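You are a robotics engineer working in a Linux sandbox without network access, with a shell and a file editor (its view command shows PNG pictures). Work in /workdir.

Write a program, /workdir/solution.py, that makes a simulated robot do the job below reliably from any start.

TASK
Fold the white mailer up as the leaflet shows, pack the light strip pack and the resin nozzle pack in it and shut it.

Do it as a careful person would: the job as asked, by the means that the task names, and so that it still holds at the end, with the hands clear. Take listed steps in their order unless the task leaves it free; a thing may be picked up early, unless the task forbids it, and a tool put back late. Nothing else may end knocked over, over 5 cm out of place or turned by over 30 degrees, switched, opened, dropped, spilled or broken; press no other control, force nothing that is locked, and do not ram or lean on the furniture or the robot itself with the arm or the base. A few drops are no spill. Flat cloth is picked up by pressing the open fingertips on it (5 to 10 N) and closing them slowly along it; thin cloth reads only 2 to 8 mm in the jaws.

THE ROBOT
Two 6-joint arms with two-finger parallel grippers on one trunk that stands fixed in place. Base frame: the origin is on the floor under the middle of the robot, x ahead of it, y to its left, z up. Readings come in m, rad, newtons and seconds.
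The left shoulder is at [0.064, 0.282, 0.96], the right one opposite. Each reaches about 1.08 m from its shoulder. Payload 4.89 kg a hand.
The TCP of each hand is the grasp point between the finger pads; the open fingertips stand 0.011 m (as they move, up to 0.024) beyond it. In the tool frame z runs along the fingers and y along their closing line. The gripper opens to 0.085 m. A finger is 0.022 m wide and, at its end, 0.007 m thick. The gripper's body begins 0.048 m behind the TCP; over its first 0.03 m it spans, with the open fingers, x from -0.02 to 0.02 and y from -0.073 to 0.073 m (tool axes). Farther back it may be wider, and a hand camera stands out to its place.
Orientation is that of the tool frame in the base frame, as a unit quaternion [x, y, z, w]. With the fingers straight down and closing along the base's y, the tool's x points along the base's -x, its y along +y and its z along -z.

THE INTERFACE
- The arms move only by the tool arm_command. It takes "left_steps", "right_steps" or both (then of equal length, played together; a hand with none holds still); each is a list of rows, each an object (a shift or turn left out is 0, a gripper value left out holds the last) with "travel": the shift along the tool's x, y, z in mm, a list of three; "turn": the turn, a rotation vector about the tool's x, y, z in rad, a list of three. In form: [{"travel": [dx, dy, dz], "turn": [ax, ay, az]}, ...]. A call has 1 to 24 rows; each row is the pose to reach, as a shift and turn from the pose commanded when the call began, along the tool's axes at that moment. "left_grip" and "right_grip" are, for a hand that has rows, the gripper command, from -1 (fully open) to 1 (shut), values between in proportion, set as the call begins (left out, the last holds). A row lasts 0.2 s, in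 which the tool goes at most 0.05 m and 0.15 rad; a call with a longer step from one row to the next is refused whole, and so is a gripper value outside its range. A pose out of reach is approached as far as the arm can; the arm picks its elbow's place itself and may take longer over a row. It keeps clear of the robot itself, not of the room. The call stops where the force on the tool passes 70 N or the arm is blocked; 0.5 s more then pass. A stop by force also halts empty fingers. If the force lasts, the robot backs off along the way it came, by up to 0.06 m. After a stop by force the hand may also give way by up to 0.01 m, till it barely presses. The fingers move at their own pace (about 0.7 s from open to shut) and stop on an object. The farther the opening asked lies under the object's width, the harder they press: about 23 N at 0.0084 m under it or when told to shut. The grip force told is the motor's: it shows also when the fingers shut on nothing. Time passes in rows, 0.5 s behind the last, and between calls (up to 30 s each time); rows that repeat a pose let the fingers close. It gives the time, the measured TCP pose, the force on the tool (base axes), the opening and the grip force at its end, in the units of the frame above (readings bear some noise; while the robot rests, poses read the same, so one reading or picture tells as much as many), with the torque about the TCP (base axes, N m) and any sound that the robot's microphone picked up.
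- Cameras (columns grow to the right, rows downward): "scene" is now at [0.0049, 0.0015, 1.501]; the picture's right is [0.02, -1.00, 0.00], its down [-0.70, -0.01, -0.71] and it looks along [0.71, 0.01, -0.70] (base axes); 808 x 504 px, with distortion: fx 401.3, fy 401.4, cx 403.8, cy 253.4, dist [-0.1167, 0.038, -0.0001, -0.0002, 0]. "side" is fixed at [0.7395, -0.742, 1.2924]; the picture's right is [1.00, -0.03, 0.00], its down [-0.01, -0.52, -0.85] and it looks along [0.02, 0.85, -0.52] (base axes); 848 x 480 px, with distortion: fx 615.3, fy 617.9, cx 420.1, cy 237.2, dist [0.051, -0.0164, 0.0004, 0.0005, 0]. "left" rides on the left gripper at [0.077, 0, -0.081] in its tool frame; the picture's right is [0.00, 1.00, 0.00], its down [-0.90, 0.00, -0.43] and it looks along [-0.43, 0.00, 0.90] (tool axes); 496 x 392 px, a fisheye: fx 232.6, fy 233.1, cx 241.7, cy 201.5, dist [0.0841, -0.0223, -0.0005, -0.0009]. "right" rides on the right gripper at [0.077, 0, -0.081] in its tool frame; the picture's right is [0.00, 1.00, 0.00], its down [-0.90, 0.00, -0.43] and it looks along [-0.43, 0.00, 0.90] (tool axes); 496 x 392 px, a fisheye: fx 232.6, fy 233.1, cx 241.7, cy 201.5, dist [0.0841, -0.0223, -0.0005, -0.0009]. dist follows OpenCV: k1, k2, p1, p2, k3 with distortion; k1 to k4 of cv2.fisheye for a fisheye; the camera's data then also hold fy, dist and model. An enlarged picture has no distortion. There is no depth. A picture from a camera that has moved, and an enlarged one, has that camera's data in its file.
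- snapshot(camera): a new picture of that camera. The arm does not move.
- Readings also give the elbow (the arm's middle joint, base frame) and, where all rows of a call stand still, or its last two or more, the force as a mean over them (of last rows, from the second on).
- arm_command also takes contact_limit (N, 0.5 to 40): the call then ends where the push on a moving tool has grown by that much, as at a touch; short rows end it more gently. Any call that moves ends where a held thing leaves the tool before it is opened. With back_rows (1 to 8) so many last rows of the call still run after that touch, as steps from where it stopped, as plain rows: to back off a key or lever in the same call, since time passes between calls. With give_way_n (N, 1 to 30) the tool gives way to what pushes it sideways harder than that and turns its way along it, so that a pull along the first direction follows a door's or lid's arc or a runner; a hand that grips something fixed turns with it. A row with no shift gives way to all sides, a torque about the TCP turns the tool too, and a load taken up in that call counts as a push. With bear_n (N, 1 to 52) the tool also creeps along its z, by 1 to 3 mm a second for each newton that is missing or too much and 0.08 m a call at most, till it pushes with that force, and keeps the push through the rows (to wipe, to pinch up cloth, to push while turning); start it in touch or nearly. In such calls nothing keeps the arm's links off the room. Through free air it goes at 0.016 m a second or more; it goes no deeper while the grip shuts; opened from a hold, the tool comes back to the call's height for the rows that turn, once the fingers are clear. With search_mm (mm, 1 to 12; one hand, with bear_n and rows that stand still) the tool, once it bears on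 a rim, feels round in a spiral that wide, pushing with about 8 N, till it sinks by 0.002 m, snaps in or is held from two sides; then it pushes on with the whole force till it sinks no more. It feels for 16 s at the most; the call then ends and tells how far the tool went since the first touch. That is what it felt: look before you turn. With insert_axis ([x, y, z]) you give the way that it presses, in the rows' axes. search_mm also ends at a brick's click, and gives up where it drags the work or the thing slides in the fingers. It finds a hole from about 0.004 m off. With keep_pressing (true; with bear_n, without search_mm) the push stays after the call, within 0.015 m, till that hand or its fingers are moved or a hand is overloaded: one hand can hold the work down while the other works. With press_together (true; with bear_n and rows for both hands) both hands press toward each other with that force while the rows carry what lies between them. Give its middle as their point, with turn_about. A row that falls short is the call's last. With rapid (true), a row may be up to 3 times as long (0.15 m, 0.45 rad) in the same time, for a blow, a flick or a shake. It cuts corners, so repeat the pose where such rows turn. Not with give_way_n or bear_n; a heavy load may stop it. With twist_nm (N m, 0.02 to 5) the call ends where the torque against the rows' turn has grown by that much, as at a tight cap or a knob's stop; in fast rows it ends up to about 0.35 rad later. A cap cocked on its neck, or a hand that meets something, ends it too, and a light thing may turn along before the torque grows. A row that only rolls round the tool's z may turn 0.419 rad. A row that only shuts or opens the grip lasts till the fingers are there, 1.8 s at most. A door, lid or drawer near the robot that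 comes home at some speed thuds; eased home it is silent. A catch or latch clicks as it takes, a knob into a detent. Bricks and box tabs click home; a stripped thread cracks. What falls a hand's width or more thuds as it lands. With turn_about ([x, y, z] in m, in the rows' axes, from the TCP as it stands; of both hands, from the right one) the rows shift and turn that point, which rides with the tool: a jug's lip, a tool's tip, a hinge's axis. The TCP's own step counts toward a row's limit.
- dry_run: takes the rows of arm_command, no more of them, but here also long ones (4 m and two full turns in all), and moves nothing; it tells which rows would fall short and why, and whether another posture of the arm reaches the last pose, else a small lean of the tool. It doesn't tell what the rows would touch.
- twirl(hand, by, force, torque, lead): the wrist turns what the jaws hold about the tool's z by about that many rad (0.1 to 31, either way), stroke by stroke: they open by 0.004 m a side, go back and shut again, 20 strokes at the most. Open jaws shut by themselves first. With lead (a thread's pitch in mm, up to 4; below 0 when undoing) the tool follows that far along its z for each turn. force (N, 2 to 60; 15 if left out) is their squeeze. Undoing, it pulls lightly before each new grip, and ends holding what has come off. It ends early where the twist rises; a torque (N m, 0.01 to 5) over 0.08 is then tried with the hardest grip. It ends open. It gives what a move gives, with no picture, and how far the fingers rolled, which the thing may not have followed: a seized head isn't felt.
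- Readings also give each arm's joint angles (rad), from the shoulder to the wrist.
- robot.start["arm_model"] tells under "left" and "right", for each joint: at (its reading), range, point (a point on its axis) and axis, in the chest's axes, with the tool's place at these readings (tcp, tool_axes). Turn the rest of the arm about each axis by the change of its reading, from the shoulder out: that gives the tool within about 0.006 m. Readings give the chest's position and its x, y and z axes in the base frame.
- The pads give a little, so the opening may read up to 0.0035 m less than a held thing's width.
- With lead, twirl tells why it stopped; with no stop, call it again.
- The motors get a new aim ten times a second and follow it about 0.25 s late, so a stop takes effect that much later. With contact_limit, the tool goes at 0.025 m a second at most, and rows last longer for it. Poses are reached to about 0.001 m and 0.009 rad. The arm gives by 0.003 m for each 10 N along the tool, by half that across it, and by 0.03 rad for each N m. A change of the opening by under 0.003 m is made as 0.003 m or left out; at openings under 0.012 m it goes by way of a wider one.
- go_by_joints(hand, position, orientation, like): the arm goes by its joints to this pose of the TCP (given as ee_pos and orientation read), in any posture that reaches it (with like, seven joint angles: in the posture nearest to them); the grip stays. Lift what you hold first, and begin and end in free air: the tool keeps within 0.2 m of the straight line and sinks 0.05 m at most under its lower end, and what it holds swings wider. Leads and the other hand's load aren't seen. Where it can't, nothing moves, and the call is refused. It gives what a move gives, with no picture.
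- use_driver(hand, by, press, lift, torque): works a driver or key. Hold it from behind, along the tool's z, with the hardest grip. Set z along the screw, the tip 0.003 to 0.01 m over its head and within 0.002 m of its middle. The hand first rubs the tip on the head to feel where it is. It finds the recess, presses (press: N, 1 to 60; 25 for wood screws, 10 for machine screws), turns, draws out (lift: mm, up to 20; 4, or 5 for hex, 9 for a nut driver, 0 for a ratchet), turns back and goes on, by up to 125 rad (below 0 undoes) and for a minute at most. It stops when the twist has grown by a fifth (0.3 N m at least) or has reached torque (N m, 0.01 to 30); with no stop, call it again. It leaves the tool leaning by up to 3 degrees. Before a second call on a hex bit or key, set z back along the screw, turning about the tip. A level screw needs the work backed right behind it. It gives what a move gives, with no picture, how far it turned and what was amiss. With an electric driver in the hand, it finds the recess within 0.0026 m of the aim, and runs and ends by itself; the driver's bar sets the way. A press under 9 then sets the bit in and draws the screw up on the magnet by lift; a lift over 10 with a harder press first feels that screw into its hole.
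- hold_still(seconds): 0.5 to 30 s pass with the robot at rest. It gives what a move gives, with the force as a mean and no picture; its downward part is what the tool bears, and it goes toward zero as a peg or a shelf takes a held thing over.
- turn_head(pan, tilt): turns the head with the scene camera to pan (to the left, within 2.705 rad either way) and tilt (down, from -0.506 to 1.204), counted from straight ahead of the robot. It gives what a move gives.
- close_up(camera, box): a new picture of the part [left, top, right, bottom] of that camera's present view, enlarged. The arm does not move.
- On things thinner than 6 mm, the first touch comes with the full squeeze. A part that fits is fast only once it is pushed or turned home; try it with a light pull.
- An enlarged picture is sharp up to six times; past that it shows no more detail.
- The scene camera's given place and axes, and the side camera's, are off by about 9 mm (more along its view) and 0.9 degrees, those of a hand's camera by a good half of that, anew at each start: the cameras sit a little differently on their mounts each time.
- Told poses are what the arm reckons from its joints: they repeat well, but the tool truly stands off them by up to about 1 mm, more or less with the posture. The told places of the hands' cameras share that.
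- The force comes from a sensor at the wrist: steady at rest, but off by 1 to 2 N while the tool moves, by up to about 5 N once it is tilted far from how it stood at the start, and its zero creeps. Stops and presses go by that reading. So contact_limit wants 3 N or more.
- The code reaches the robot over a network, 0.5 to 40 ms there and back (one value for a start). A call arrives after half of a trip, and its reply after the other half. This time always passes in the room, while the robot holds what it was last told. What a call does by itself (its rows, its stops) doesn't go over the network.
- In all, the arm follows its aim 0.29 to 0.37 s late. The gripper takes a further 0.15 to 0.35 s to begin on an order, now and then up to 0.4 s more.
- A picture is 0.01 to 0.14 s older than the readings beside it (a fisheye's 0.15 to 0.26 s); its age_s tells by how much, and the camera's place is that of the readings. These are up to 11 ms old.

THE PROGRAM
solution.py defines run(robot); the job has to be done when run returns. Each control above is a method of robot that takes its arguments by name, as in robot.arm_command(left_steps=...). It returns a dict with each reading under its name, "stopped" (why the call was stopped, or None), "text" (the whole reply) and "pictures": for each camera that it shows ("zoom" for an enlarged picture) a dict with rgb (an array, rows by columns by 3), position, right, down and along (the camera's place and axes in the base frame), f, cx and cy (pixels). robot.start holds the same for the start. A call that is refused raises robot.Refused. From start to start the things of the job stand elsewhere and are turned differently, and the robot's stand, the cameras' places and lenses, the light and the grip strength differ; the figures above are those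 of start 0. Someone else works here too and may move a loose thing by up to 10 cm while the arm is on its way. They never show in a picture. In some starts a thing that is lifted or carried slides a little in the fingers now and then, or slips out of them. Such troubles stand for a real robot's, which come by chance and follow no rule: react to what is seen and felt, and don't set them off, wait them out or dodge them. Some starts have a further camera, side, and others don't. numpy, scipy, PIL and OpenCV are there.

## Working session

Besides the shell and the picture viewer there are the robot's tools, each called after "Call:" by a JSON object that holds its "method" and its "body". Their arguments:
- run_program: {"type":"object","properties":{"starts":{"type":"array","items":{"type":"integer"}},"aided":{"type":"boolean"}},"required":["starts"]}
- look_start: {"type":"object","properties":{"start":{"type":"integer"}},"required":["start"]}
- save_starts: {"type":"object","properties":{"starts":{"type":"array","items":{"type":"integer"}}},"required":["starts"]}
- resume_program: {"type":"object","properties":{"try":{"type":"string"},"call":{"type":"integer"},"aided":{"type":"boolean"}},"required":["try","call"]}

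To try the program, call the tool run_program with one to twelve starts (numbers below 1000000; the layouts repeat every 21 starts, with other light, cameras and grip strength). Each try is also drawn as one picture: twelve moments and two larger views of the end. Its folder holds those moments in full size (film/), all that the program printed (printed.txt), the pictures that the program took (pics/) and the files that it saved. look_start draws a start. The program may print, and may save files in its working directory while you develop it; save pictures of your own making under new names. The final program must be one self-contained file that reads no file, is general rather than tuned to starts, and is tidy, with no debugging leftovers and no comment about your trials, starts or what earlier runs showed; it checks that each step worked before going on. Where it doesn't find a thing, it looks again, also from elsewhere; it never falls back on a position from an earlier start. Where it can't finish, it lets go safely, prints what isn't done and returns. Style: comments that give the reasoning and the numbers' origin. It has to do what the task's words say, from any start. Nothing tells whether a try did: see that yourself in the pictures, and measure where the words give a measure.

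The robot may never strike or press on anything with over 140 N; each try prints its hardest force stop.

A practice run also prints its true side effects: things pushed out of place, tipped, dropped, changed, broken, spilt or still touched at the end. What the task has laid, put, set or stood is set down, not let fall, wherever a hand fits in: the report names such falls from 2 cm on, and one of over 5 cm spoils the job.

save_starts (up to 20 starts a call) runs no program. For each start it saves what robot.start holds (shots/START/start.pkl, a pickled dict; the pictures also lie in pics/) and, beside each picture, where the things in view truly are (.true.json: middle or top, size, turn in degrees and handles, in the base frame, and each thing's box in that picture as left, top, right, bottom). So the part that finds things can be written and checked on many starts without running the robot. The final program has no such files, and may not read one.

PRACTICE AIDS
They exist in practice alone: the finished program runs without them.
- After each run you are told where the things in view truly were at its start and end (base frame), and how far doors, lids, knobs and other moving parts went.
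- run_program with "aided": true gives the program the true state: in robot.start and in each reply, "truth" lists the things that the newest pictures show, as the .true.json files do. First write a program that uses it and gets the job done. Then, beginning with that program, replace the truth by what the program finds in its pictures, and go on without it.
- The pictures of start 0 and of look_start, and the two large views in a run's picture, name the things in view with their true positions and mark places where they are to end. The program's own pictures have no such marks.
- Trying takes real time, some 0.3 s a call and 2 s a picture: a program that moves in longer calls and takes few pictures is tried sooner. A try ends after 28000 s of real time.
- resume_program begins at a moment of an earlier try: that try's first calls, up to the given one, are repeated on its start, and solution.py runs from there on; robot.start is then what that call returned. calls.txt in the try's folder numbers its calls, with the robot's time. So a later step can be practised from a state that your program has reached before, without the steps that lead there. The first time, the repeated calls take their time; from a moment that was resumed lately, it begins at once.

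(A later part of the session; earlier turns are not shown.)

```bash
cd /workdir && cat src/d_job.py
```

```text
# ------------------------------------------------------------------------------------------------
# The job

# A crease springs back by about this many degrees from the farthest that it was bent.
SPRING_BACK = 60


class Job(Bench):
    def fold(self, crease, bend, top, least, limit):
        """Bends a crease to `top` degrees, and farther if it then rests at under `least`."""
        for _ in range(3):
            if self.folds[crease] >= least:
                return
            self.expect({crease: max(top - SPRING_BACK, top * 0.45)})
            bend(top)
            self.look()
            top = min(top + least + 4 - self.folds[crease], limit)
        if self.folds[crease] < least - 5:
            raise Trouble(f"the {crease} does not stay folded")

    def to_edge(self):
        """With the base's middle 22 mm inside the table's edge, fingers get under the front wall and both flaps."""
        # The left flap reaches out 213 mm and has to stay off the mat. Once it is folded, the mailer moves
        # farther left: the right wrist then works low and wide, and needs that room beside the bench.
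        self.bring_to(self.table.front + 22, self.table.left - (238 if self.folds["left wall"] < 80 else 185))

    def reach_under(self, side, u, edge):
        """Brings the shut fingers under card that overhangs the table up to v = edge."""
        axes = attitude(out=30, back=-35)
        self.travel(side, touching(np.array([u, edge - 20, -24]), Z, axes), 0)
        self.go(side, touching(np.array([u, edge + 12, -24]), Z, axes), step=15)

    def hold_flap(self, side):
        self.hold(side, 182, 12, attitude(out=5, spin=90), 50, 28)
        self.look()

    # ---- leaflet, step 1

    def lay_out(self):
        self.park(*HAND)
        if self.table is None:
            self.find_blank()
            self.calibrate()
            self.table = Table(self.eyes.shot("scene"), self.box)
        self.to_edge()
        self.calibrate()

    # ---- step 2

    def end_walls(self):
        self.to_edge()
        if self.folds["front"] < 80:
            if self.folds["back"] < 22 and self.folds["front"] < 20:
                self.crease_back()
            self.press_base()
            self.fold("front", self.front_wall, 146, 80, 153)
        self.hold(LEFT, 182, 12, attitude(out=5, spin=90), 50, 30)
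        self.let_go(RIGHT, (0, 0, 60), (100, 0, 100))
        self.look()
        self.fold("back", self.back_wall, 145, 80, 151)
        self.let_go(LEFT, (30, 0, 100))

    def crease_back(self):
        self.hold(LEFT, 40, 90, attitude(out=10, spin=90), 24, 20)
        self.look()

        def under(angle):
            c, s = cos_sin(angle)
            return touching(np.array([35, 54 - 152 * c, 1.4 + 152 * s]), s * V + c * Z,
                            attitude(out=30, back=-35))

        self.reach_under(RIGHT, 35, -113)
        self.expect({"back": 31})
        self.go(RIGHT, *[under(a) for a in np.linspace(0, 75, 12)], step=12, still=5)
        self.log('base up', RIGHT)  #dev
        self.go(RIGHT, *[under(a) for a in np.linspace(75, 20, 6)], step=20)
        self.go(RIGHT, self.here(RIGHT, (0, -45, 0)))
        self.let_go(LEFT, (80, 0, 140))

    def press_base(self):
        arc = [tips_at((32, 54 - 42 * c + 11, 3 + 42 * s), attitude(), 60) for c, s in map(cos_sin, (60, 45, 30, 12))]
        self.travel(RIGHT, (arc[0][0] + 40 * Z, attitude()), 60, height=220)
        self.go(RIGHT, *arc, step=6)
        self.press(RIGHT, 28)
        self.look("back")

    def overbend(self, side, push, end, top):
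        """Bends a wall on from 130 degrees until the fingertip, as measured, holds it at `top`."""
        asked = 130
        for _ in range(5):
            point, axes = self.box.local_pose(self.hands.pose(side), side)
            corners = point + axes @ [0, 0, tip_depth(0)] + fingertip(0) @ axes.T
            outward, up = end * corners[:, 1] - 54, corners[:, 2] - 1.4
            reached = np.degrees(np.arctan2(up, outward) + 1.4 / np.hypot(up, outward)).max()
            if reached > top - 0.7 or np.linalg.norm(self.hands.force(side)) > 30:
                break
            way = np.linspace(asked, asked + (top - reached) * 1.2, 4)
            self.go(side, *map(push, way[1:]), step=3, still=3)
            asked = way[-1]
        self.log('over %.1f %.1f' % (asked, reached), side)  #dev
        self.hands.wait(12)
        self.go(side, *map(push, np.linspace(asked, 70, 14)), step=15)

    def front_wall(self, top):
        def push(angle):
            c, s = cos_sin(angle)
            return touching(np.array([35, -54 - 45 * c, 1.4 + 45 * s]), s * V + c * Z,
                            attitude(out=30, back=np.interp(angle, (30, 130), (-35, -15))))

        self.reach_under(LEFT, 35, -113)
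        self.go(LEFT, *map(push, np.linspace(0, 130, 14)), step=8, still=2)
        self.overbend(LEFT, push, -1, top)
        self.go(LEFT, self.here(LEFT, (20, -30, 30)), self.here(LEFT, (150, -30, 100)))

    def back_wall(self, top):
        def push(angle, u=50):
            c, s = cos_sin(angle)
            radius = np.interp(angle, (45, 85, 130), (180, 145, 70))
            return touching(np.array([u, 54 + radius * c, 1.4 + radius * s]), -s * V + c * Z,
                            attitude(out=np.interp(angle, (110, 145), (58, 35)),
                                     back=np.interp(angle, (30, 70, 100), (-10, 22, 10))))

        self.travel(RIGHT, push(16, 120), 0)
        self.go(RIGHT, push(16), step=20)
        self.go(RIGHT, *map(push, np.linspace(16, 130, 20)), step=12, still=2)
        self.overbend(RIGHT, push, 1, top)
        self.go(RIGHT, self.here(RIGHT, (130, 0, 20)))

    # ---- step 3

    def ears(self, side):
        self.hold_flap(-side)
        for end, name in ((1, "back"), (-1, "front")):
            self.fold(f"{HAND[side]} {name} ear", lambda top: self.ear(side, end, top), 150, 65, 165)
        self.let_go(-side, (30, 0, 100))

    def ear(self, side, end, top):
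        def push(angle):
            c, s = cos_sin(angle)
            radius = np.interp(angle, (70, 110), (42, 36))
            if end < 0:
                axes = attitude(out=np.interp(angle, (0, 90, 140), (15, 25, 20)),
                                back=np.interp(angle, (0, 90, 140), (-15, -5, 5)))
            else:
                axes = attitude(out=np.interp(angle, (40, 90, 140), (45, 32, 20)),
                                back=np.interp(angle, (0, 40, 90, 140), (12, 8, -7, -17)))
            point, axes = touching(np.array([84.8 + radius * c, end * (54 - radius * s), 10]),
                                   -s * U - end * c * V, axes)
            lowest = (point + axes @ [0, 0, tip_depth(0)] + fingertip(0) @ axes.T)[:, 2].min()
            return point + Z * (6 - lowest), axes

        start = push(-48)
        self.travel(side, (start[0] + [50, 0, 30], start[1]), 0, height=130)
        self.go(side, start, step=20)
        self.go(side, *map(push, np.linspace(-48, 90, 10)), step=6)
        self.go(side, *map(push, np.linspace(90, top, 6)), step=5, still=3)
        self.hands.wait(5)
        self.go(side, *map(push, np.linspace(top, 60, 8)), step=8)
        self.go(side, self.here(side, (60, 0, 50)))

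    # ---- steps 4 and 5

    def side_wall(self, side):
        wall = f"{HAND[side]} wall"
        self.to_edge()
        self.hold(-side, 46, -3, attitude(out=11, spin=90), 24, 24)
        self.look()
        self.fold(wall, lambda angle: self.raise_side(side, angle), 93, 33, 100)
        self.roll_side(side)
        self.straddle(side)
        self.let_go(-side, (0, 0, 60), (130, -20, 110))
        if not self.hands.clicks and self.folds[f"{HAND[-side]} wall"] < 45:
            self.square_walls(-side)
        if self.hands.clicks and self.folds["lid"] > -5:
            self.lid_back(-side)
        for force in (32, 40, 46):
            if not self.hands.clicks:
                self.bear(side, 5, opening=13, still=8)
                self.go(side, opening=8.5, still=6)
                self.bear(side, force, still=20)
                self.fine('bear', side)  #dev
            if not self.hands.clicks:
                self.bear(side, force, opening=13, still=20)
                self.fine('open', side)  #dev
        self.unclamp(side)
        self.folds.update({f"{HAND[side]} {name}": 90 for name in ("top", "inner", "front ear", "back ear")})
        self.expect({wall: 90, "front": 88, "back": 86})
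        self.look()
        if not self.hands.clicks or self.folds[wall] < 80:
            raise Trouble(f"the {wall} has not locked")

    def raise_side(self, side, top):
        def push(angle):
            c, s = cos_sin(angle)
            return touching(np.array([88.2 + 90 * c, np.interp(angle, (20, 60), (-38, -25)), 1.4 + 90 * s]),
                            -s * U + c * Z, attitude(out=30, back=-35))

        self.reach_under(side, 178, -50)
        self.go(side, *map(push, np.linspace(0, 50, 6)), step=10)
        self.go(side, *map(push, np.linspace(50, top, 6)), step=6, still=10)
        self.log('side up', side)  #dev
        self.go(side, *map(push, np.linspace(top, 33, 6)), step=15)
        self.go(side, self.here(side, (40, -50, 0)))

    def square_walls(self, side):
        """Pinches the tips of both ears and brings them down on the base: that squares both walls."""
        axes = attitude(back=-33)
        self.travel(side, tips_at((89, 8, 22), axes, 36), 36, height=130)
        self.go(side, tips_at((86, 8, 22), axes), opening=0, step=2, still=5)
        self.go(side, self.here(side, (0, 0, -17)), step=1, contact_limit=12)
        self.log('ears down', side)  #dev
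        self.fine('ears down', -side)  #dev
        self.unclamp(side)
        self.fine('ears off', -side)  #dev

    def unclamp(self, side):
        self.open_jaws(side, 36)
        self.let_go(side)
        point = np.r_[self.here(side)[0][:2], 130]
        self.go(side, (point, attitude(back=-15)), (point + [110, 0, 20], attitude(back=-15)), step=25)

    def lid_back(self, side):
        def push(angle):
            c, s = cos_sin(angle)
            return touching(np.array([50, 54 + 85 * c, 60.6 + 85 * s]), s * V - c * Z, attitude(out=25, back=-25))

        self.travel(side, push(108), 0, height=170)
        self.go(side, *map(push, np.linspace(108, 65, 6)), step=10, still=10)
        self.log('lid back', side)  #dev
        self.go(side, push(85), push(108), (push(108)[0] + [120, -30, 20], push(108)[1]))
        self.expect({"lid": -10})

    def roll_side(self, side):
        def push(angle):
            """`angle` counts on from the outer wall's 90 degrees through both top creases."""
            outer, roll = min(angle, 90), max(angle - 90, 0)
            place = np.array([88.2, 10, 1.4])
            for length, slope in ((58.9, outer), (7, outer + roll / 2),
                                  (np.interp(roll, (0, 90, 120, 135), (36, 30, 35, 44)), outer + roll)):
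                c, s = cos_sin(slope)
                place = place + length * np.array([c, 0, s])
            out = np.interp(angle, (40, 90, 135, 180, 210, 225), (58, 50, 40, 25, 15, 8))
            return touching(place, -s * U + c * Z, attitude(out=out, back=-38), 40)

        first = min(35, self.folds[f"{HAND[side]} wall"] - 9)
        start = push(first)
        self.travel(side, (start[0] + [30, 0, 15], start[1]), 40, height=170)
        self.go(side, start, step=20)
        self.go(side, *map(push, np.r_[np.linspace(first, 90, 5), np.linspace(90, 225, 13)]), step=7, still=2)
        self.fine('rolled', side)  #dev

    def straddle(self, side):
        axes = attitude(back=-38)
        self.hands.clicks = 0
        self.go(side, tips_at((69.6, 18, 20), axes, 40), step=4, still=2)
        self.go(side, tips_at((79, 18, 19), axes, 22), opening=22, step=3, still=2)
        self.go(side, tips_at((84.7, 18, 22), axes, 12), opening=12, step=3, still=4)
        self.go(side, self.here(side, (0, 0, -15)), step=2, contact_limit=6)
        self.fine('touch', side)  #dev
        self.go(side, opening=8.7, still=6)
        self.bear(side, 25, still=14, keep_pressing=True)
        self.fine('bear', side)  #dev

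    # ---- the packs

    def inboard(self):
        """The whole box stands on the table, and far enough from the trunk for the hands to lean over it."""
        self.bring_to(max(690, self.table.front + 58), max(self.table.left - 238, -20))

    def packed(self, name):
        """Whether the head sees the pack's colour through the box's mouth."""
        mouth = self.box.point([(-76, -50, 61), (76, -50, 61), (76, 50, 61), (-76, 50, 61)])
        camera = self.eyes.zoom(mouth)
        inside = np.zeros(camera.picture["rgb"].shape[:2], "u1")
        cv2.fillConvexPoly(inside, camera.project(mouth).astype("i4"), 1)
        share = (coloured(camera, name, self.eyes.greys["scene"]) & inside).sum() / inside.sum()
        print('share', name, round(share, 3))  #dev
        return share > 0.04

    def pack_in(self, name):
        self.inboard()
        if self.packed(name):
            return
        second = any(self.packed(other) for other in PACKS if other != name)
        if second:
            self.nudge()
        self.pick(name, self.find_pack(name))
        axes, u = attitude(back=-15), -20 if second else 19
        point, held = self.here(RIGHT)
        # Low over the table, round the lid's wing, and up only beside the wall.
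        clear = max(point[0], 235)
        self.carry((np.array([clear, *point[1:]]), held), tips_at((clear, -8, 34), axes, 48),
                   tips_at((175, -8, 34), axes, 48))
        self.pack_under_hand(name, self.box.origin[2] + 25)  #dev
        self.look()
        self.carry(tips_at((175, -8, 84), axes, 48), tips_at((u, -8, 84), axes, 48))
        self.carry(tips_at((u, 3, 84), axes, 48), tips_at((u, 5, 42), axes, 48), step=12)
        self.set_down()
        self.pack_under_hand(name, self.box.origin[2] + CARD)  #dev
        self.go(RIGHT, tips_at((235, -8, 110), axes))
        self.look()
        if not self.packed(name):
            raise Trouble(f"the {name} is not in the box")

    def nudge(self):
        """The open hand fits only into the middle of the box, so the first pack is pushed aside."""
        axes = attitude(back=-15)
        self.travel(RIGHT, tips_at((-24, 5, 32), axes), 0, height=120)
        if not self.go(RIGHT, tips_at((-24, 5, 9), axes), step=4, contact_limit=5):
            self.go(RIGHT, tips_at((10, 5, 9), axes), step=4, still=2, contact_limit=8)
        self.go(RIGHT, self.here(RIGHT, (-4, 0, 3)), self.here(RIGHT, (-4, 0, 80)), step=15)
        self.go(RIGHT, tips_at((235, -8, 110), axes))

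    # ---- steps 6 and 7

    def on_lid(self, pose, angle):
        """A pose written for the upright lid, carried along as the lid closes by `angle`."""
        hinge, swing = np.array([0, 54, 60.6]), turn(U, angle)
        return hinge + swing @ (pose[0] - hinge), swing @ pose[1]

    def hold_tuck(self, side):
        axes = attitude(back=-5, spin=90)
        grip = tips_at((20, 54, 183), axes)
        lid = self.folds["back"] + self.folds["lid"] - 90
        astride = self.on_lid(grip, lid)[0], axes
        self.travel(side, (astride[0] + [0, 6, 45], axes), 70, height=astride[0][2] + 45)
        self.go(side, astride, step=15)
        self.go(side, opening=0, still=5)
        if self.hands.opening(side) < 1.5:
            raise Trouble("the tuck flap is not in the jaws")
        self.go(side, *[(self.on_lid(grip, a)[0], axes) for a in np.linspace(lid, 0, 4)], step=8)
        self.bear(side, 12, still=6, keep_pressing=True)
        self.expect({"lid": -2, "tuck": 4})
        self.look()

    def wings(self, side):
        self.inboard()
        self.hold_tuck(-side)
        self.fold(f"{HAND[side]} wing", lambda top: self.wing(side, top), 152, 80, 165)
        self.open_jaws(-side, 50)
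        self.let_go(-side, (0, 0, 25), (170, -60, 35))
        self.expect({"lid": -8, "tuck": 0})

    def wing(self, side, top):
        def push(angle):
            c, s = cos_sin(angle)
            axes = turn(Z, np.interp(angle, (0, 90, 150), (15, -15, -45))) @ attitude(out=65)
            return touching(np.array([77.1 + 36 * c, 54 - 36 * s, 118]), -s * U - c * V, axes)

        start = push(-40)
        self.travel(side, (start[0] + [60, 10, 20], start[1]), 0, height=170)
        self.go(side, start, step=20)
        self.go(side, *map(push, np.linspace(-40, 90, 10)), step=6)
        self.go(side, *map(push, np.linspace(90, top, 6)), step=5, still=3)
        self.log('wing over', side)  #dev
        self.hands.wait(10)
        self.go(side, *map(push, np.linspace(top, 65, 8)), step=8)
        self.go(side, self.here(side, (70, -10, 20)))

    def close(self):
        self.inboard()
        self.travel(LEFT, tips_at((91, -3, 74), attitude(out=32, spin=90), 70), 70, height=130)
        self.press(LEFT, 25)
        self.look()
        if self.folds["tuck"] < 30:
            self.hold_tuck(RIGHT)
            self.bend_tuck(RIGHT)
        self.expect({"lid": 90, "tuck": 90})
        self.shut(RIGHT)
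        self.go(RIGHT, self.here(RIGHT, (200, 0, 100)))
        self.let_go(LEFT, (120, 0, 80))
        self.hands.wait(10)
        self.look()
        if self.folds["lid"] < 86:
            raise Trouble("the lid is not shut")

    def bend_tuck(self, side, top=102):
        def pose(angle):
            hinge, swing = np.array([20, 54, 164.9]), turn(U, angle)
            return self.on_lid(tips_at(hinge + swing @ (18 * Z), swing @ attitude(back=-5, spin=90)), -20 * angle / top)

        self.hands.aim[side] = self.hands.pose(side)
        self.go(side, *map(pose, np.linspace(0, top, 12)), step=15)
        self.log('tuck bent', side)  #dev
        self.hands.wait(10)
        self.go(side, *map(pose, np.linspace(top, top - 55, 6)), step=15)
        self.open_jaws(side, 24)
        point, axes = self.here(side)
        self.go(side, (point - 50 * axes[:, 2], axes), step=15)
        self.expect({"lid": -11, "tuck": 49})
        self.log('tuck rests', side)  #dev

    def shut(self, side, opening=34, bend=114):
        def on_tuck(lid, tuck, axes, radius):
            c, s = cos_sin(lid + tuck)
            hinge = self.on_lid((np.array([0, 54, 164.9]), axes), lid)[0]
            return touching(hinge + radius * np.array([0, -s, c]), np.array([0, -c, -s]), axes, opening)

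        def astride(lid, tuck, lean):
            """One fingertip on the tuck and one on the lid."""
            axes = attitude(back=lean, spin=90)
            point = on_tuck(lid, tuck, axes, 30)[0]
            outside, along_tuck = turn(U, lid) @ V, turn(U, lid + tuck) @ Z
            rear = point + axes @ [0, -opening / 2, tip_depth(opening)]
            gap = (rear - [0, 54, 60.6]) @ outside - CARD / 2
            return point - along_tuck * gap / (along_tuck @ outside), axes

        def on_top(lid, lean):
            rear = self.on_lid((np.array([0, 54 + CARD / 2, 134]), np.eye(3)), lid)[0]
            return tips_at(rear, attitude(back=lean, spin=90), opening, -opening / 2)

        way = [on_tuck(lid, tuck, attitude(back=lean, spin=90), 34)
               for lid, tuck, lean in np.linspace((-8, 15, -8), (8, bend, 0), 10)]
        self.travel(side, way[0], opening, height=240)
        self.go(side, *way, step=6)
        self.log('tuck down', side)  #dev
        self.go(side, *[astride(lid, bend, min(0, 38 - lid)) for lid in np.linspace(8, 68, 13)], step=6, still=2)
        self.log('lid 68', side)  #dev
        self.go(side, *[on_top(*pair) for pair in np.linspace((68, -30), (72, 0), 5)], step=5, still=2)
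        self.go(side, *[on_top(*pair) for pair in np.linspace((72, 0), (86, 5), 4)], step=5, still=2)
        self.log('lid 86', side)  #dev
        self.go(side, on_top(93, 5), step=2, contact_limit=15, still=2)
        self.hands.wait(10)
        self.go(side, self.here(side, (0, 0, 25)), step=5)

    def steps(self):
        return [("lay the blank at the table's edge", self.lay_out),
                ("fold the front and back walls", self.end_walls),
                *[(f"fold the {HAND[side]} ears", partial(self.ears, side)) for side in HAND],
                *[(f"fold and lock the {HAND[side]} wall", partial(self.side_wall, side)) for side in (LEFT, RIGHT)],
                *[(f"pack the {name}", partial(self.pack_in, name)) for name in PACKS],
                *[(f"fold the lid's {HAND[side]} wing", partial(self.wings, side)) for side in HAND],
                ("shut the lid", self.close)]


def run(robot):
    job = Job(robot)
    steps = job.steps()
    steps = job.resumed(steps)  #dev
    troubles = 0
    while steps:
        name, step = steps[0]
        try:
            job.begins(name)  #dev
            step()
            steps, troubles = steps[1:], 0
        except (Trouble, robot.Refused) as trouble:
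            troubles += 1
            print(f"While trying to {name}: {trouble}.")
            job.troubled()  #dev
            job.withdraw()
            if troubles > 3:
                print("Not done:", "; ".join(name for name, _ in steps))
                return
    job.park(*HAND)
    print("The mailer is folded, packed and shut.")
```

```bash
cd /workdir && cat dev/aid.py && cat dev/build.py && cat dev/lg.sh && ls dev runs | head -150
```

```text
# ================================ development hooks ================================
import pickle, time
np.set_printoptions(precision=1, suppress=True, linewidth=200)
RESUME = []
QUIET = False
SHORT = {'front wall': 'front', 'back wall': 'back', 'lid': 'lid', 'tuck flap': 'tuck'}
for s_ in ('right ', 'left '):
    for a_, b_ in (('front ear', 'front ear'), ('back ear', 'back ear'), ('lid wing', 'wing'), ('outer wall', 'wall'), ('wall top', 'top'), ('inner wall', 'inner')):
        SHORT[s_ + a_] = s_ + b_
def ab(n): return n if ' ' not in n else n[0].upper() + {'front ear': 'fe', 'back ear': 'be', 'wing': 'wing', 'wall': 'out', 'top': 'top', 'inner': 'in'}[n.split(' ', 1)[1]]
def t_angles(T): return {SHORT[t['name'][13:]]: t['now'] for t in T if 'now' in t and t['name'][13:] in SHORT}
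def t_thing(T, name='white mailer'):
    for t in T:
        if t['name'] == name: return t
ARM_MODEL = {'left': {'at': [-0.03421, 0.32201, 0.0, 1.42384, 1.74411, 1.56765, -0.03264], 'range': [[-2.96706, 2.96706], [-1.65806, 1.95477], [0.0, 0.0], [0.03491, 2.86234], [-1.15192, 4.76475], [-2.96706, 2.96706], [-3.05433, 3.05433]], 'point': [[0.06, 0.42, 0.0], [0.0647, 0.2821, 0.0], [0.0647, 0.2821, 0.0], [0.1947, 0.4176, 0.4031], [0.5805, 0.4308, 0.3348], [0.5848, 0.3038, 0.3348], [0.6846, 0.3069, 0.2346]], 'axis': [[0.0, 0.0, -1.0], [-0.0341, 0.9994, 0.0], [0.0, 0.0, 0.0], [-0.0341, 0.9994, 0.0], [0.0341, -0.9994, 0.0], [0.9994, 0.0341, -0.0019], [0.0018, 0.0032, 1.0]], 'slides': [False, False, False, False, False, False, False], 'tcp': [0.6843, 0.3065, 0.0926], 'tool_axes': [[-1.0, -0.0015, 0.0018], [-0.0015, 1.0, -0.0032], [-0.0018, -0.0032, -1.0]]}, 'right': {'at': [-0.12095, 0.29339, 0.0, 1.65667, 1.94883, 1.57149, -0.1206], 'range': [[-2.96706, 2.96706], [-1.65806, 1.95477], [0.0, 0.0], [0.03491, 2.86234], [-1.15192, 4.76475], [-2.96706, 2.96706], [-3.05433, 3.05433]], 'point': [[0.06, -0.42, 0.0], [0.0766, -0.283, 0.0], [0.0766, -0.283, 0.0], [0.1828, -0.4279, 0.4068], [0.5443, -0.4718, 0.2617], [0.5597, -0.3457, 0.2617], [0.6588, -0.3579, 0.1616]], 'axis': [[0.0, 0.0, 1.0], [0.1206, 0.9927, 0.0], [0.0, 0.0, 0.0], [0.1206, 0.9927, 0.0], [-0.1206, -0.9927, 0.0], [-0.9927, 0.1206, 0.0012], [-0.0013, -0.0006, -1.0]], 'slides': [False, False, False, False, False, False, False], 'tcp': [0.6586, -0.3579, 0.0195], 'tool_axes': [[-1.0, 0.0004, 0.0013], [0.0004, 1.0, -0.0006], [-0.0013, -0.0006, -1.0]]}}
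class Proxy:
    def __init__(s, r): s.r = r; s.start = {'arm_model': ARM_MODEL, **r.start}; s.Refused = r.Refused; s.n = 0; s.T = r.start.get('truth', []); s.t0 = time.time()
    def __getattr__(s, k):
        f = getattr(s.r, k)
        def g(**a):
            s.n += 1; r = f(**a)
            if k in ('snapshot', 'close_up'): s.T = r.get('truth', [])
            return r
        return g
def note(*a):
    with open('full.log', 'a') as f: print(*a, file=f)
def keep(kind, **d):
    with open('data.pkl', 'ab') as f: pickle.dump((kind, d), f)
def slim(p):
    p = {k: v for k, v in p.items() if k != 'white'}
    p['rgb'] = cv2.imencode('.png', p['rgb'])[1]
    if 'hands' in p: p['hands'] = cv2.imencode('.png', p['hands'])[1]
    return p
def truth_text(self, box):
    T = self.hands.robot.T; m = t_thing(T); A = t_angles(T)
    d = '' if m is None else ' box %s %.0f t%s' % (box.local(np.array(m['centre']) * 1000).round().astype(int), wrap(m['yaw'] - box.yaw), m['tilt'])
    old = getattr(self, 'old', {}); ch = {k: v for k, v in A.items() if abs(v - old.get(k, 0)) >= 1.5}
    self.old = {**old, **ch}
    return d + ' ' + ' '.join(f'{ab(k)}={v:.0f}' for k, v in ch.items())
def _log(self, tag, side=RIGHT):
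    H = self.hands; p, R = self.box.local_pose(H.pose(side), side); w = H.opening(side)
    F = self.box.axes.T @ H.force(side) * [side, 1, 1]
    if not QUIET: self.eyes.zoom(self.box.point([(-200, -110, 0), (200, 110, 220)]))
    note(f"  {tag}: #{H.robot.n} t={H.reply['time_s']:.0f}", (p + R @ [0, 0, tip_depth(w)]).round().astype(int), 'F', F.round().astype(int), 'w%.0f' % w + ('' if QUIET else truth_text(self, self.box)))
def _seen(self, camera, creases, box, folds, share):
    T = self.hands.robot.T; A = t_angles(T)
    keep('look', n=self.hands.robot.n, pic=slim(camera.picture), error=self.eyes.errors['scene'], box=(self.box.origin, self.box.yaw), folds=dict(self.folds), creases=creases, truth=T)
    err = ' '.join(f'{ab(k)}:{folds[k]:.0f}/{A.get(k, np.nan):.0f}' for k in folds if k in creases or abs(folds[k] - A.get(k, folds[k])) > 5)
    note(f'  look #{self.hands.robot.n} {share:.2f} moved', self.box.local(box.origin)[:2].round().astype(int), '%.1f' % (box.yaw - self.box.yaw), '|' + truth_text(self, box), '|', err)
def _calibrated(self, pictures, first, x, scenes):
    keep('cal', pics=[slim(p) for p in pictures], first=slim(first.picture), x=x, truth=self.hands.robot.T)
    note('  calibrated', x[:4], np.round(x[4:], 2).tolist(), ['%.2f' % (a / max(b, 1)) for a, b in (agreement(*p) for p in scenes(x))], truth_text(self, Frame(x[:3], x[3])))
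def _pack_seen(self, camera, name, height, found):
    t = t_thing(self.hands.robot.T, name); H = self.hands
    keep('pack', n=H.robot.n, pic=slim(camera.picture), error=self.eyes.errors['right'], name=name, height=height, grey=self.eyes.greys['right'], truth=t, pose=H.pose(RIGHT))
    s = '' if t is None else 'true %s %.0f t%s' % (self.box.local(np.array(t['centre']) * 1000).round(), wrap(t['yaw'] - self.box.yaw - 90, 180), t['tilt'])
    note(f'  {name} #{H.robot.n}', s, ['%.1f %s %.0f' % (m, self.box.local(f.origin)[:2], wrap(f.yaw - self.box.yaw, 180)) for m, f in found[:2]])
def _begins(self, name):
    H = self.hands; e = self.eyes
    st = dict(name=name, time=H.reply['time_s'], n=H.robot.n, box=(self.box.origin, self.box.yaw), folds=self.folds, unsure=self.unsure, table=self.table and vars(self.table), errors=e.errors, greys=e.greys,
              wide=e.wide and {**{k: v for k, v in e.wide.items() if k != 'white'}, 'rgb': e.wide['rgb'].shape}, aim=H.aim, old=getattr(self, 'old', {}))
    pickle.dump(st, open('state_%d.pkl' % H.robot.n, 'wb'))
    note(f"== {name} #{H.robot.n} t={H.reply['time_s']:.0f} real {time.time() - H.robot.t0:.0f}", st['table'] and {k: round(v) for k, v in st['table'].items() if k != 'corners'} if 'front and' in name else '')
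def _resumed(self, steps):
    if not RESUME: return steps
    st = min(map(pickle.loads, RESUME), key=lambda st: sum(np.linalg.norm(st['aim'][s][0] - self.hands.pose(s)[0]) for s in HAND) + abs(st.get('time', self.hands.reply['time_s']) - self.hands.reply['time_s']))
    self.hands.robot.n = st['n']; self.box = Frame(*st['box']); self.folds = st['folds']; self.unsure = st.get('unsure', set()); self.old = st['old']
    if st['table']: self.table = Table.__new__(Table); vars(self.table).update(st['table'])
    e = self.eyes; e.errors = st['errors']; e.greys = st['greys']; e.wide = st['wide'] and {**st['wide'], 'rgb': np.zeros(st['wide']['rgb'], 'u1')}; self.hands.aim = st['aim']
    return steps[[n for n, _ in steps].index(st['name']):]
def _troubled(self):
    import traceback, sys
    note('TROUBLE', sys.exc_info()[1], [f'{f.name}:{f.lineno}' for f in traceback.extract_tb(sys.exc_info()[2])][1:])
    if self.eyes.wide: self.log('trouble')
    self.count = getattr(self, 'count', 0) + 1
    if self.count > MAX_TROUBLES: raise SystemExit
MAX_TROUBLES = 1
def setup(robot):
    p = Proxy(robot); job = Job(p); job.resumed(job.steps()); H = job.hands
    H.aim = {s: H.pose(s) for s in HAND}
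    return p, job, H
def true_box(job):
    job.eyes.zoom(job.box.point([(-200, -110, 0), (200, 110, 220)])); m = t_thing(job.hands.robot.T)
    job.box = Frame([m['centre'][0]*1000, m['centre'][1]*1000, 730], m['yaw'])
def fine(job, tag, side):
    H = job.hands; p, R = job.box.local_pose(H.pose(side), side); w = H.opening(side)
    F = job.box.axes.T @ H.force(side) * [side, 1, 1]
    job.eyes.zoom(job.box.point([(-200, -110, 0), (200, 110, 220)])); A = t_angles(H.robot.T)
    o, t, i = (A.get(f'{HAND[side]} {n}', np.nan) for n in ('wall', 'top', 'inner'))
    tab = np.array([88.2, 1.4]) + 58.9 * np.array(cos_sin(o)) + 7 * np.array(cos_sin(o + t)) + 59.2 * np.array(cos_sin(o + t + i))
    note(f"  {tag}: #{H.robot.n}", (p + R @ [0, 0, tip_depth(w)]).round(1), 'F', F.round().astype(int), 'w%.1f g%.1f' % (w, H.read(side, 'grip_force')), 'out %.1f top %.1f in %.1f' % (o, t, i), 'tab', tab.round(1),
         'fe %.0f be %.0f front %.1f back %.1f' % tuple(A.get(k, np.nan) for k in (f'{HAND[side]} front ear', f'{HAND[side]} back ear', 'front', 'back')))
Bench.fine = fine
Bench.log = _log; Bench.seen = _seen; Bench.calibrated = _calibrated; Bench.pack_seen = _pack_seen; Bench.begins = _begins; Bench.resumed = _resumed; Bench.troubled = _troubled
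Bench.touched = lambda self, p, w: note('  felt %.1f w%.0f' % ((p[0] + p[1] @ [0, 0, tip_depth(w)])[2] - CARD, w))
_call = Hands.call
def _logged_call(self, rows, openings, options):
    why = _call(self, rows, openings, options)
    heard = re.findall('heard:.*', self.reply['text'])
    if heard: note('    #%d' % self.robot.n, heard)
    with open('calls.log', 'a') as f:
        extra = [l for l in self.reply['text'].split('\n') if not re.match(r'(left_|right_|time_s|chest|head|truth|(left|right) joints allow)', l)]
        f.write('#%d t=%.1f %s n=%d %s %s e=%s F=%s | %s\n' % (self.robot.n, self.reply['time_s'], list(rows), len(next(iter(rows.values()))), openings, {k: v for k, v in options.items() if k != 'insert_axis'},
                [(self.pose(s)[0] - self.aim[s][0]).round(1).tolist() for s in rows], [self.force(s).round().tolist() for s in HAND], ' '.join(extra)[:400]))
    return why
Hands.call = _logged_call
_run = run
def run(robot):
    p = Proxy(robot)
    try: _run(p)
    except SystemExit: pass
    note('END #%d real %.0f' % (p.n, time.time() - p.t0))
"""build.py final | dev [NAME=VALUE ...] [state.pkl] [extra.py]"""
import sys,glob
src=''.join(open(f).read() for f in sorted(glob.glob('/workdir/src/*.py')))
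if sys.argv[1]=='final': src=''.join(l for l in src.splitlines(True) if not l.rstrip().endswith('#dev'))
else:
    src+=open('/workdir/dev/aid.py').read()
    for a in sys.argv[2:]:
        if a.endswith('.pkl'): src+='RESUME.append(%r)\n'%open(a,'rb').read()
        elif a.endswith('.py'): src+=open('/workdir/dev/'+a).read()
        else: src+=a+'\n'
open('/workdir/solution.py','w').write(src)
compile(src,'solution.py','exec')
#!/bin/bash
# short log: drops uneventful looks
for r in "$@"; do echo "##### $r"; python3 - "$r" <<'PY'
import sys,re
for l in open(f'/workdir/runs/{sys.argv[1]}/full.log'):
    l=l.rstrip()
    if l.startswith('  felt'): continue
    m=re.match(r'  look #\d+ ([\d.]+) moved \[ *(-?\d+) +(-?\d+)\] (-?[\d.]+) \| box \[ *(-?\d+) +(-?\d+) +(-?\d+)\] (-?\d+) t(\d+) (.*)\| ?(.*)',l)
    if m:
        g=m.groups()
        if float(g[0])>=0.8 and max(abs(int(g[i])) for i in (1,2,4,5))<3 and abs(float(g[3]))<1 and abs(int(g[7]))<2 and not g[9].strip(): continue
    print(re.sub(r' +',' ',l).replace('| box','|')[:200])
PY
done
dev:
aid.py
build.py
camlib.py
chk.py
e1.py
e2.py
e3.py
e4.py
e5.py
e6.py
e7.py
fake.py
fk.py
fk2.py
geo.py
lg.sh
m1.py
m2.py
m3.py
m4.py
m5.py
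m6.py
m7.py
m8.py
reg.py
sheet.py
top.py
vlib.py
x1.py
x2.py
x3.py
x4.py
xfix.py
xl.py
xlib.py

runs:
001_start0
003_start18
004_start0
005_start0
006_start18
007_start18
008_start18
009_start18
010_start18
011_start18
012_start18
013_start18
014_start18
015_start18
016_start18
017_start18
018_start18
019_start18
020_start18
021_start18
022_start18
023_start18
024_start18
025_start18
026_start18
027_start18
028_start18
029_start18
030_start18
031_start18
032_start18
033_start18
034_start18
035_start18
036_start18
037_start1
037_start11
037_start14
037_start4
037_start8
037_start9
038_start6
039_start6
040_start6
041_start11
041_start7
042_start7
043_start11
043_start7
044_start7
045_start7
046_start8
046_start9
047_start8
047_start9
048_start12
048_start17
049_start17
050_start17
051_start17
052_start17
053_start17
054_start17
055_start17
```

```bash
cd /workdir && dev/lg.sh 055_start17 && ls runs/055_start17 runs/055_start17/film start0/pics
```

```text
##### 055_start17
== fold and lock the left wall #182 t=375 real 0
 look #185 0.93 moved [0 0] -0.0 | [-1 0 2] -0 t0 front=81 back=79 | Rbe:93/86
 side up: #196 t=399 [ 96 -16 87] F [1 1 1] w0 box [-1 5 1] -3 t0 Lin=3 Ltop=5 Lfe=90 Lout=90 Lbe=90
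 look #199 0.96 moved [0 5] -2.6 | [-1 0 1] -1 t0 Lin=1 Ltop=1 Lfe=86 | Rbe:93/86 Lout:47/nan
 rolled: #205 [71.6 19.4 37.8] F [0 0 4] w40.1 g0.6 out 90.3 top 70.2 in 62.9 tab [38.3 22. ] fe 94 be 95 front 80.8 back 79.4
 touch: #212 [84.5 17.5 14.7] F [-1 1 2] w12.0 g1.1 out 90.1 top 61.8 in 115.3 tab [79. 4.5] fe 90 be 90 front 81.2 back 81.0
 bear: #215 [85.3 17.5 12.7] F [ 1 -2 23] w9.1 g3.9 out 90.0 top 68.3 in 111.7 tab [81.7 3.7] fe 90 be 90 front 81.8 back 81.8
 #218 ['heard: click, click']
 ears down: #221 t=446 [85 8 20] F [0 0 1] w3 box [ 0 -1 2] -1 t0 Lin=94 Rfe=90 Ltop=86 Lfe=90 Rbe=90 back=88
 ears down: #222 [84.9 17.5 11. ] F [ 1 -3 25] w9.7 g4.9 out 89.8 top 85.9 in 94.5 tab [81.6 1.6] fe 90 be 90 front nan back 88.5
 ears off: #226 [84.7 17.7 10.7] F [ 1 -2 25] w9.7 g4.7 out 89.8 top 87.0 in 93.5 tab [81.7 1.5] fe 90 be 90 front 88.2 back 88.5
 lid back: #230 t=459 [ 47 78 135] F [-1 -1 3] w0 box [0 0 1] -1 t0 Lin=93 Ltop=88 lid=-14 back=84 front=88 Rbe=86
 look #235 0.87 moved [1 0] -0.2 | [0 0 1] -0 t0 Rfe=85 | front:88/nan back:93/nan lid:-8/nan Rbe:92/86 Lout:89/90
== fold and lock the right wall #235 t=469 real 149
 look #239 0.89 moved [0 0] -0.0 | [-1 0 1] -0 t0 lid=-1 back=88 | Rbe:92/86
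 look #249 0.92 moved [12 7] -0.7 | [-1 0 1] -0 t0 |
 look #260 0.91 moved [4 5] -0.3 | [-1 0 1] -1 t0 |
 look #272 0.82 moved [-1 3] -0.7 | [-1 -1 3] -0 t1 | Rbe:91/86
 look #276 0.80 moved [0 2] -1.1 | [-1 0 1] 0 t0 lid=-4 |
 side up: #282 t=564 [ 94 -17 88] F [1 1 2] w0 box [-1 4 1] 2 t0 Rin=3 Rtop=4 Rfe=90 Rout=90
 look #285 0.87 moved [-1 5] 2.7 | [0 0 1] -1 t0 Rfe=85 | Rbe:92/86 Rout:47/nan
 rolled: #291 [69.8 16.9 37.1] F [3 1 5] w40.9 g1.5 out 90.4 top 99.2 in 29.4 tab [34.9 21.9] fe 90 be 90 front 87.9 back 86.7
 touch: #296 [82.6 16.8 22.5] F [1 2 1] w13.7 g7.4 out 89.6 top 70.2 in 104.9 tab [76.6 3.8] fe 90 be 90 front 87.9 back 86.7
 #298 ['heard: click, click']
 bear: #300 [84.6 17.5 10.8] F [ 3 -3 20] w9.1 g4.1 out 89.6 top 88.1 in 92.3 tab [81.6 1.4] fe 90 be 90 front 87.9 back 86.9
 lid back: #306 t=609 [ 46 77 136] F [ 0 -1 3] w0 box [-1 1 1] 0 t0 Rin=89 Rbe=89 Rtop=91 Rfe=90 lid=-16 back=86
== pack the light strip pack #311 t=618 real 376
 look #315 0.79 moved [0 0] -0.0 | [-1 1 1] -0 t0 lid=-4 back=89 |
 look #317 0.79 moved [0 0] -0.0 | [-1 1 1] -0 t0 |
 look #319 0.79 moved [0 0] -0.0 | [-1 1 1] -0 t0 |
 look #329 0.85 moved [-13 9] 3.7 | [0 1 1] -1 t0 |
 look #331 0.75 moved [0 0] 0.0 | [-1 1 1] -1 t0 |
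 look #333 0.76 moved [0 0] -0.0 | [-1 1 1] -1 t0 |
 look #335 0.76 moved [0 0] -0.0 | [-1 1 1] -1 t0 |
 look #344 0.85 moved [-1 5] 0.3 | [0 0 1] -0 t0 |
 look #346 0.73 moved [0 0] -0.0 | [0 0 1] -0 t0 |
 look #348 0.74 moved [0 0] 0.0 | [0 0 1] -0 t0 |
 look #350 0.74 moved [0 0] 0.0 | [0 0 1] -0 t0 |
 light strip pack #364 true [379. 64. 8.] -2 t0 ['0.5 [378.3 63.7] -1']
 light strip pack #368 true [379. 64. 8.] -2 t0 ['0.5 [378.9 63.8] -1']
 grip 47.7 4.7: #372 t=718 [379 67 9] F [1 0 1] w48 box [0 1 1] -0 t0
 light strip pack #376 true [174. -12. 34.] -0 t0 ['0.4 [175.2 -11. ] 0']
 light strip pack #384 true [18. 1. 11.] -0 t0 ['3.4 [18.4 9.4] 0']
== pack the resin nozzle pack #387 t=739 real 568
 resin nozzle pack #400 true [280. 173. 8.] -0 t0 ['1.0 [279.7 173.3] -0']
 resin nozzle pack #403 true [280. 173. 8.] -0 t0 ['0.6 [281.2 173.8] 0']
 grip 48.1 4.1: #407 t=762 [281 177 9] F [1 0 1] w48 box [1 1 1] -0 t0
 resin nozzle pack #411 true [175. -12. 33.] -0 t0 ['1.0 [174.3 -11.1] 2']
 resin nozzle pack #419 true [-20. 1. 11.] 1 t0 ['3.0 [-18.3 7.2] 1']
== fold the lid's right wing #422 t=784 real 626
 look #429 0.80 moved [0 6] 0.5 | [0 0 1] -1 t0 tuck=3 lid=2 | lid:1/2 tuck:5/3
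 wing over: #435 t=811 [ 41 26 115] F [1 0 4] w0 box [0 0 2] -1 t0 Rwing=154 back=91
 look #439 0.77 moved [-1 0] -0.2 | [0 1 1] -1 t0 Rwing=92 | Rwing:92/92
 look #441 0.78 moved [-1 0] -0.2 | [1 0 1] -1 t0 | Rwing:92/92
 look #443 0.78 moved [-1 0] -0.2 | [1 0 1] -1 t0 | Rwing:92/92
== fold the lid's left wing #446 t=840 real 739
 look #447 0.82 moved [-1 0] 0.0 | [1 0 1] -1 t0 lid=-1 tuck=1 | lid:-0/-1 tuck:1/1
 look #450 0.75 moved [1 0] -0.0 | [1 0 1] -1 t0 |
 look #452 0.76 moved [2 0] 0.0 | [0 0 1] -1 t0 |
 look #454 0.76 moved [2 0] 0.0 | [0 0 1] -1 t0 |
 look #462 0.79 moved [1 0] -0.0 | [0 0 1] -1 t0 | Ltop:92/87
 look #464 0.79 moved [1 0] -0.0 | [0 0 1] -1 t0 | Ltop:92/87
 look #472 0.81 moved [0 4] 0.5 | [0 0 1] -0 t0 tuck=5 | lid:-0/-0 tuck:6/5 Ltop:92/87
 wing over: #477 t=899 [ 40 27 113] F [1 0 1] w0 box [0 0 2] -0 t0 Lwing=152
 look #481 0.82 moved [0 0] 0.1 | [0 1 1] -0 t0 Lwing=90 | Lwing:90/90 Ltop:92/87
== shut the lid #484 t=921 real 882
 look #485 0.83 moved [0 0] -0.0 | [0 0 1] -0 t0 tuck=2 | lid:-0/-1 tuck:1/2 Ltop:92/87
 look #488 0.72 moved [0 0] -0.0 | [0 0 1] -0 t0 | back:40/90 Ltop:93/87
 look #490 0.72 moved [0 0] -0.0 | [0 0 1] -0 t0 | back:40/90 Ltop:93/87
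 look #492 0.72 moved [0 0] -0.0 | [0 0 1] -0 t0 | back:40/90 Ltop:93/87
 look #500 0.76 moved [-5 2] -0.4 | [1 0 1] -1 t0 | Ltop:93/87
 look #502 0.76 moved [-6 2] -0.4 | [1 0 1] -1 t0 | Ltop:93/87
 look #504 0.76 moved [-6 2] -0.4 | [2 0 1] -1 t0 | Ltop:93/87
TROUBLE the holding hand found nothing to press on ['close:1378', 'press:696']
 trouble: #507 t=964 [ 546 -149 240] F [ 1 -1 0] w50 box [2 0 1] -1 t0
END #507 real 944
runs/055_start17:
calls.log
calls.txt
data.pkl
film
film.png
full.log
pics
printed.txt
solution.py
state_182.pkl
state_235.pkl
state_311.pkl
state_387.pkl
state_422.pkl
state_446.pkl
state_484.pkl

runs/055_start17/film:
00_374s.png
01_443s.png
02_494s.png
03_582s.png
04_631s.png
05_687s.png
06_727s.png
07_829s.png
08_852s.png
09_917s.png
10_934s.png
11_964s.png

start0/pics:
000_left.json
000_left.png
000_right.json
000_right.png
000_scene.json
000_scene.png
000_side.json
000_side.png
```

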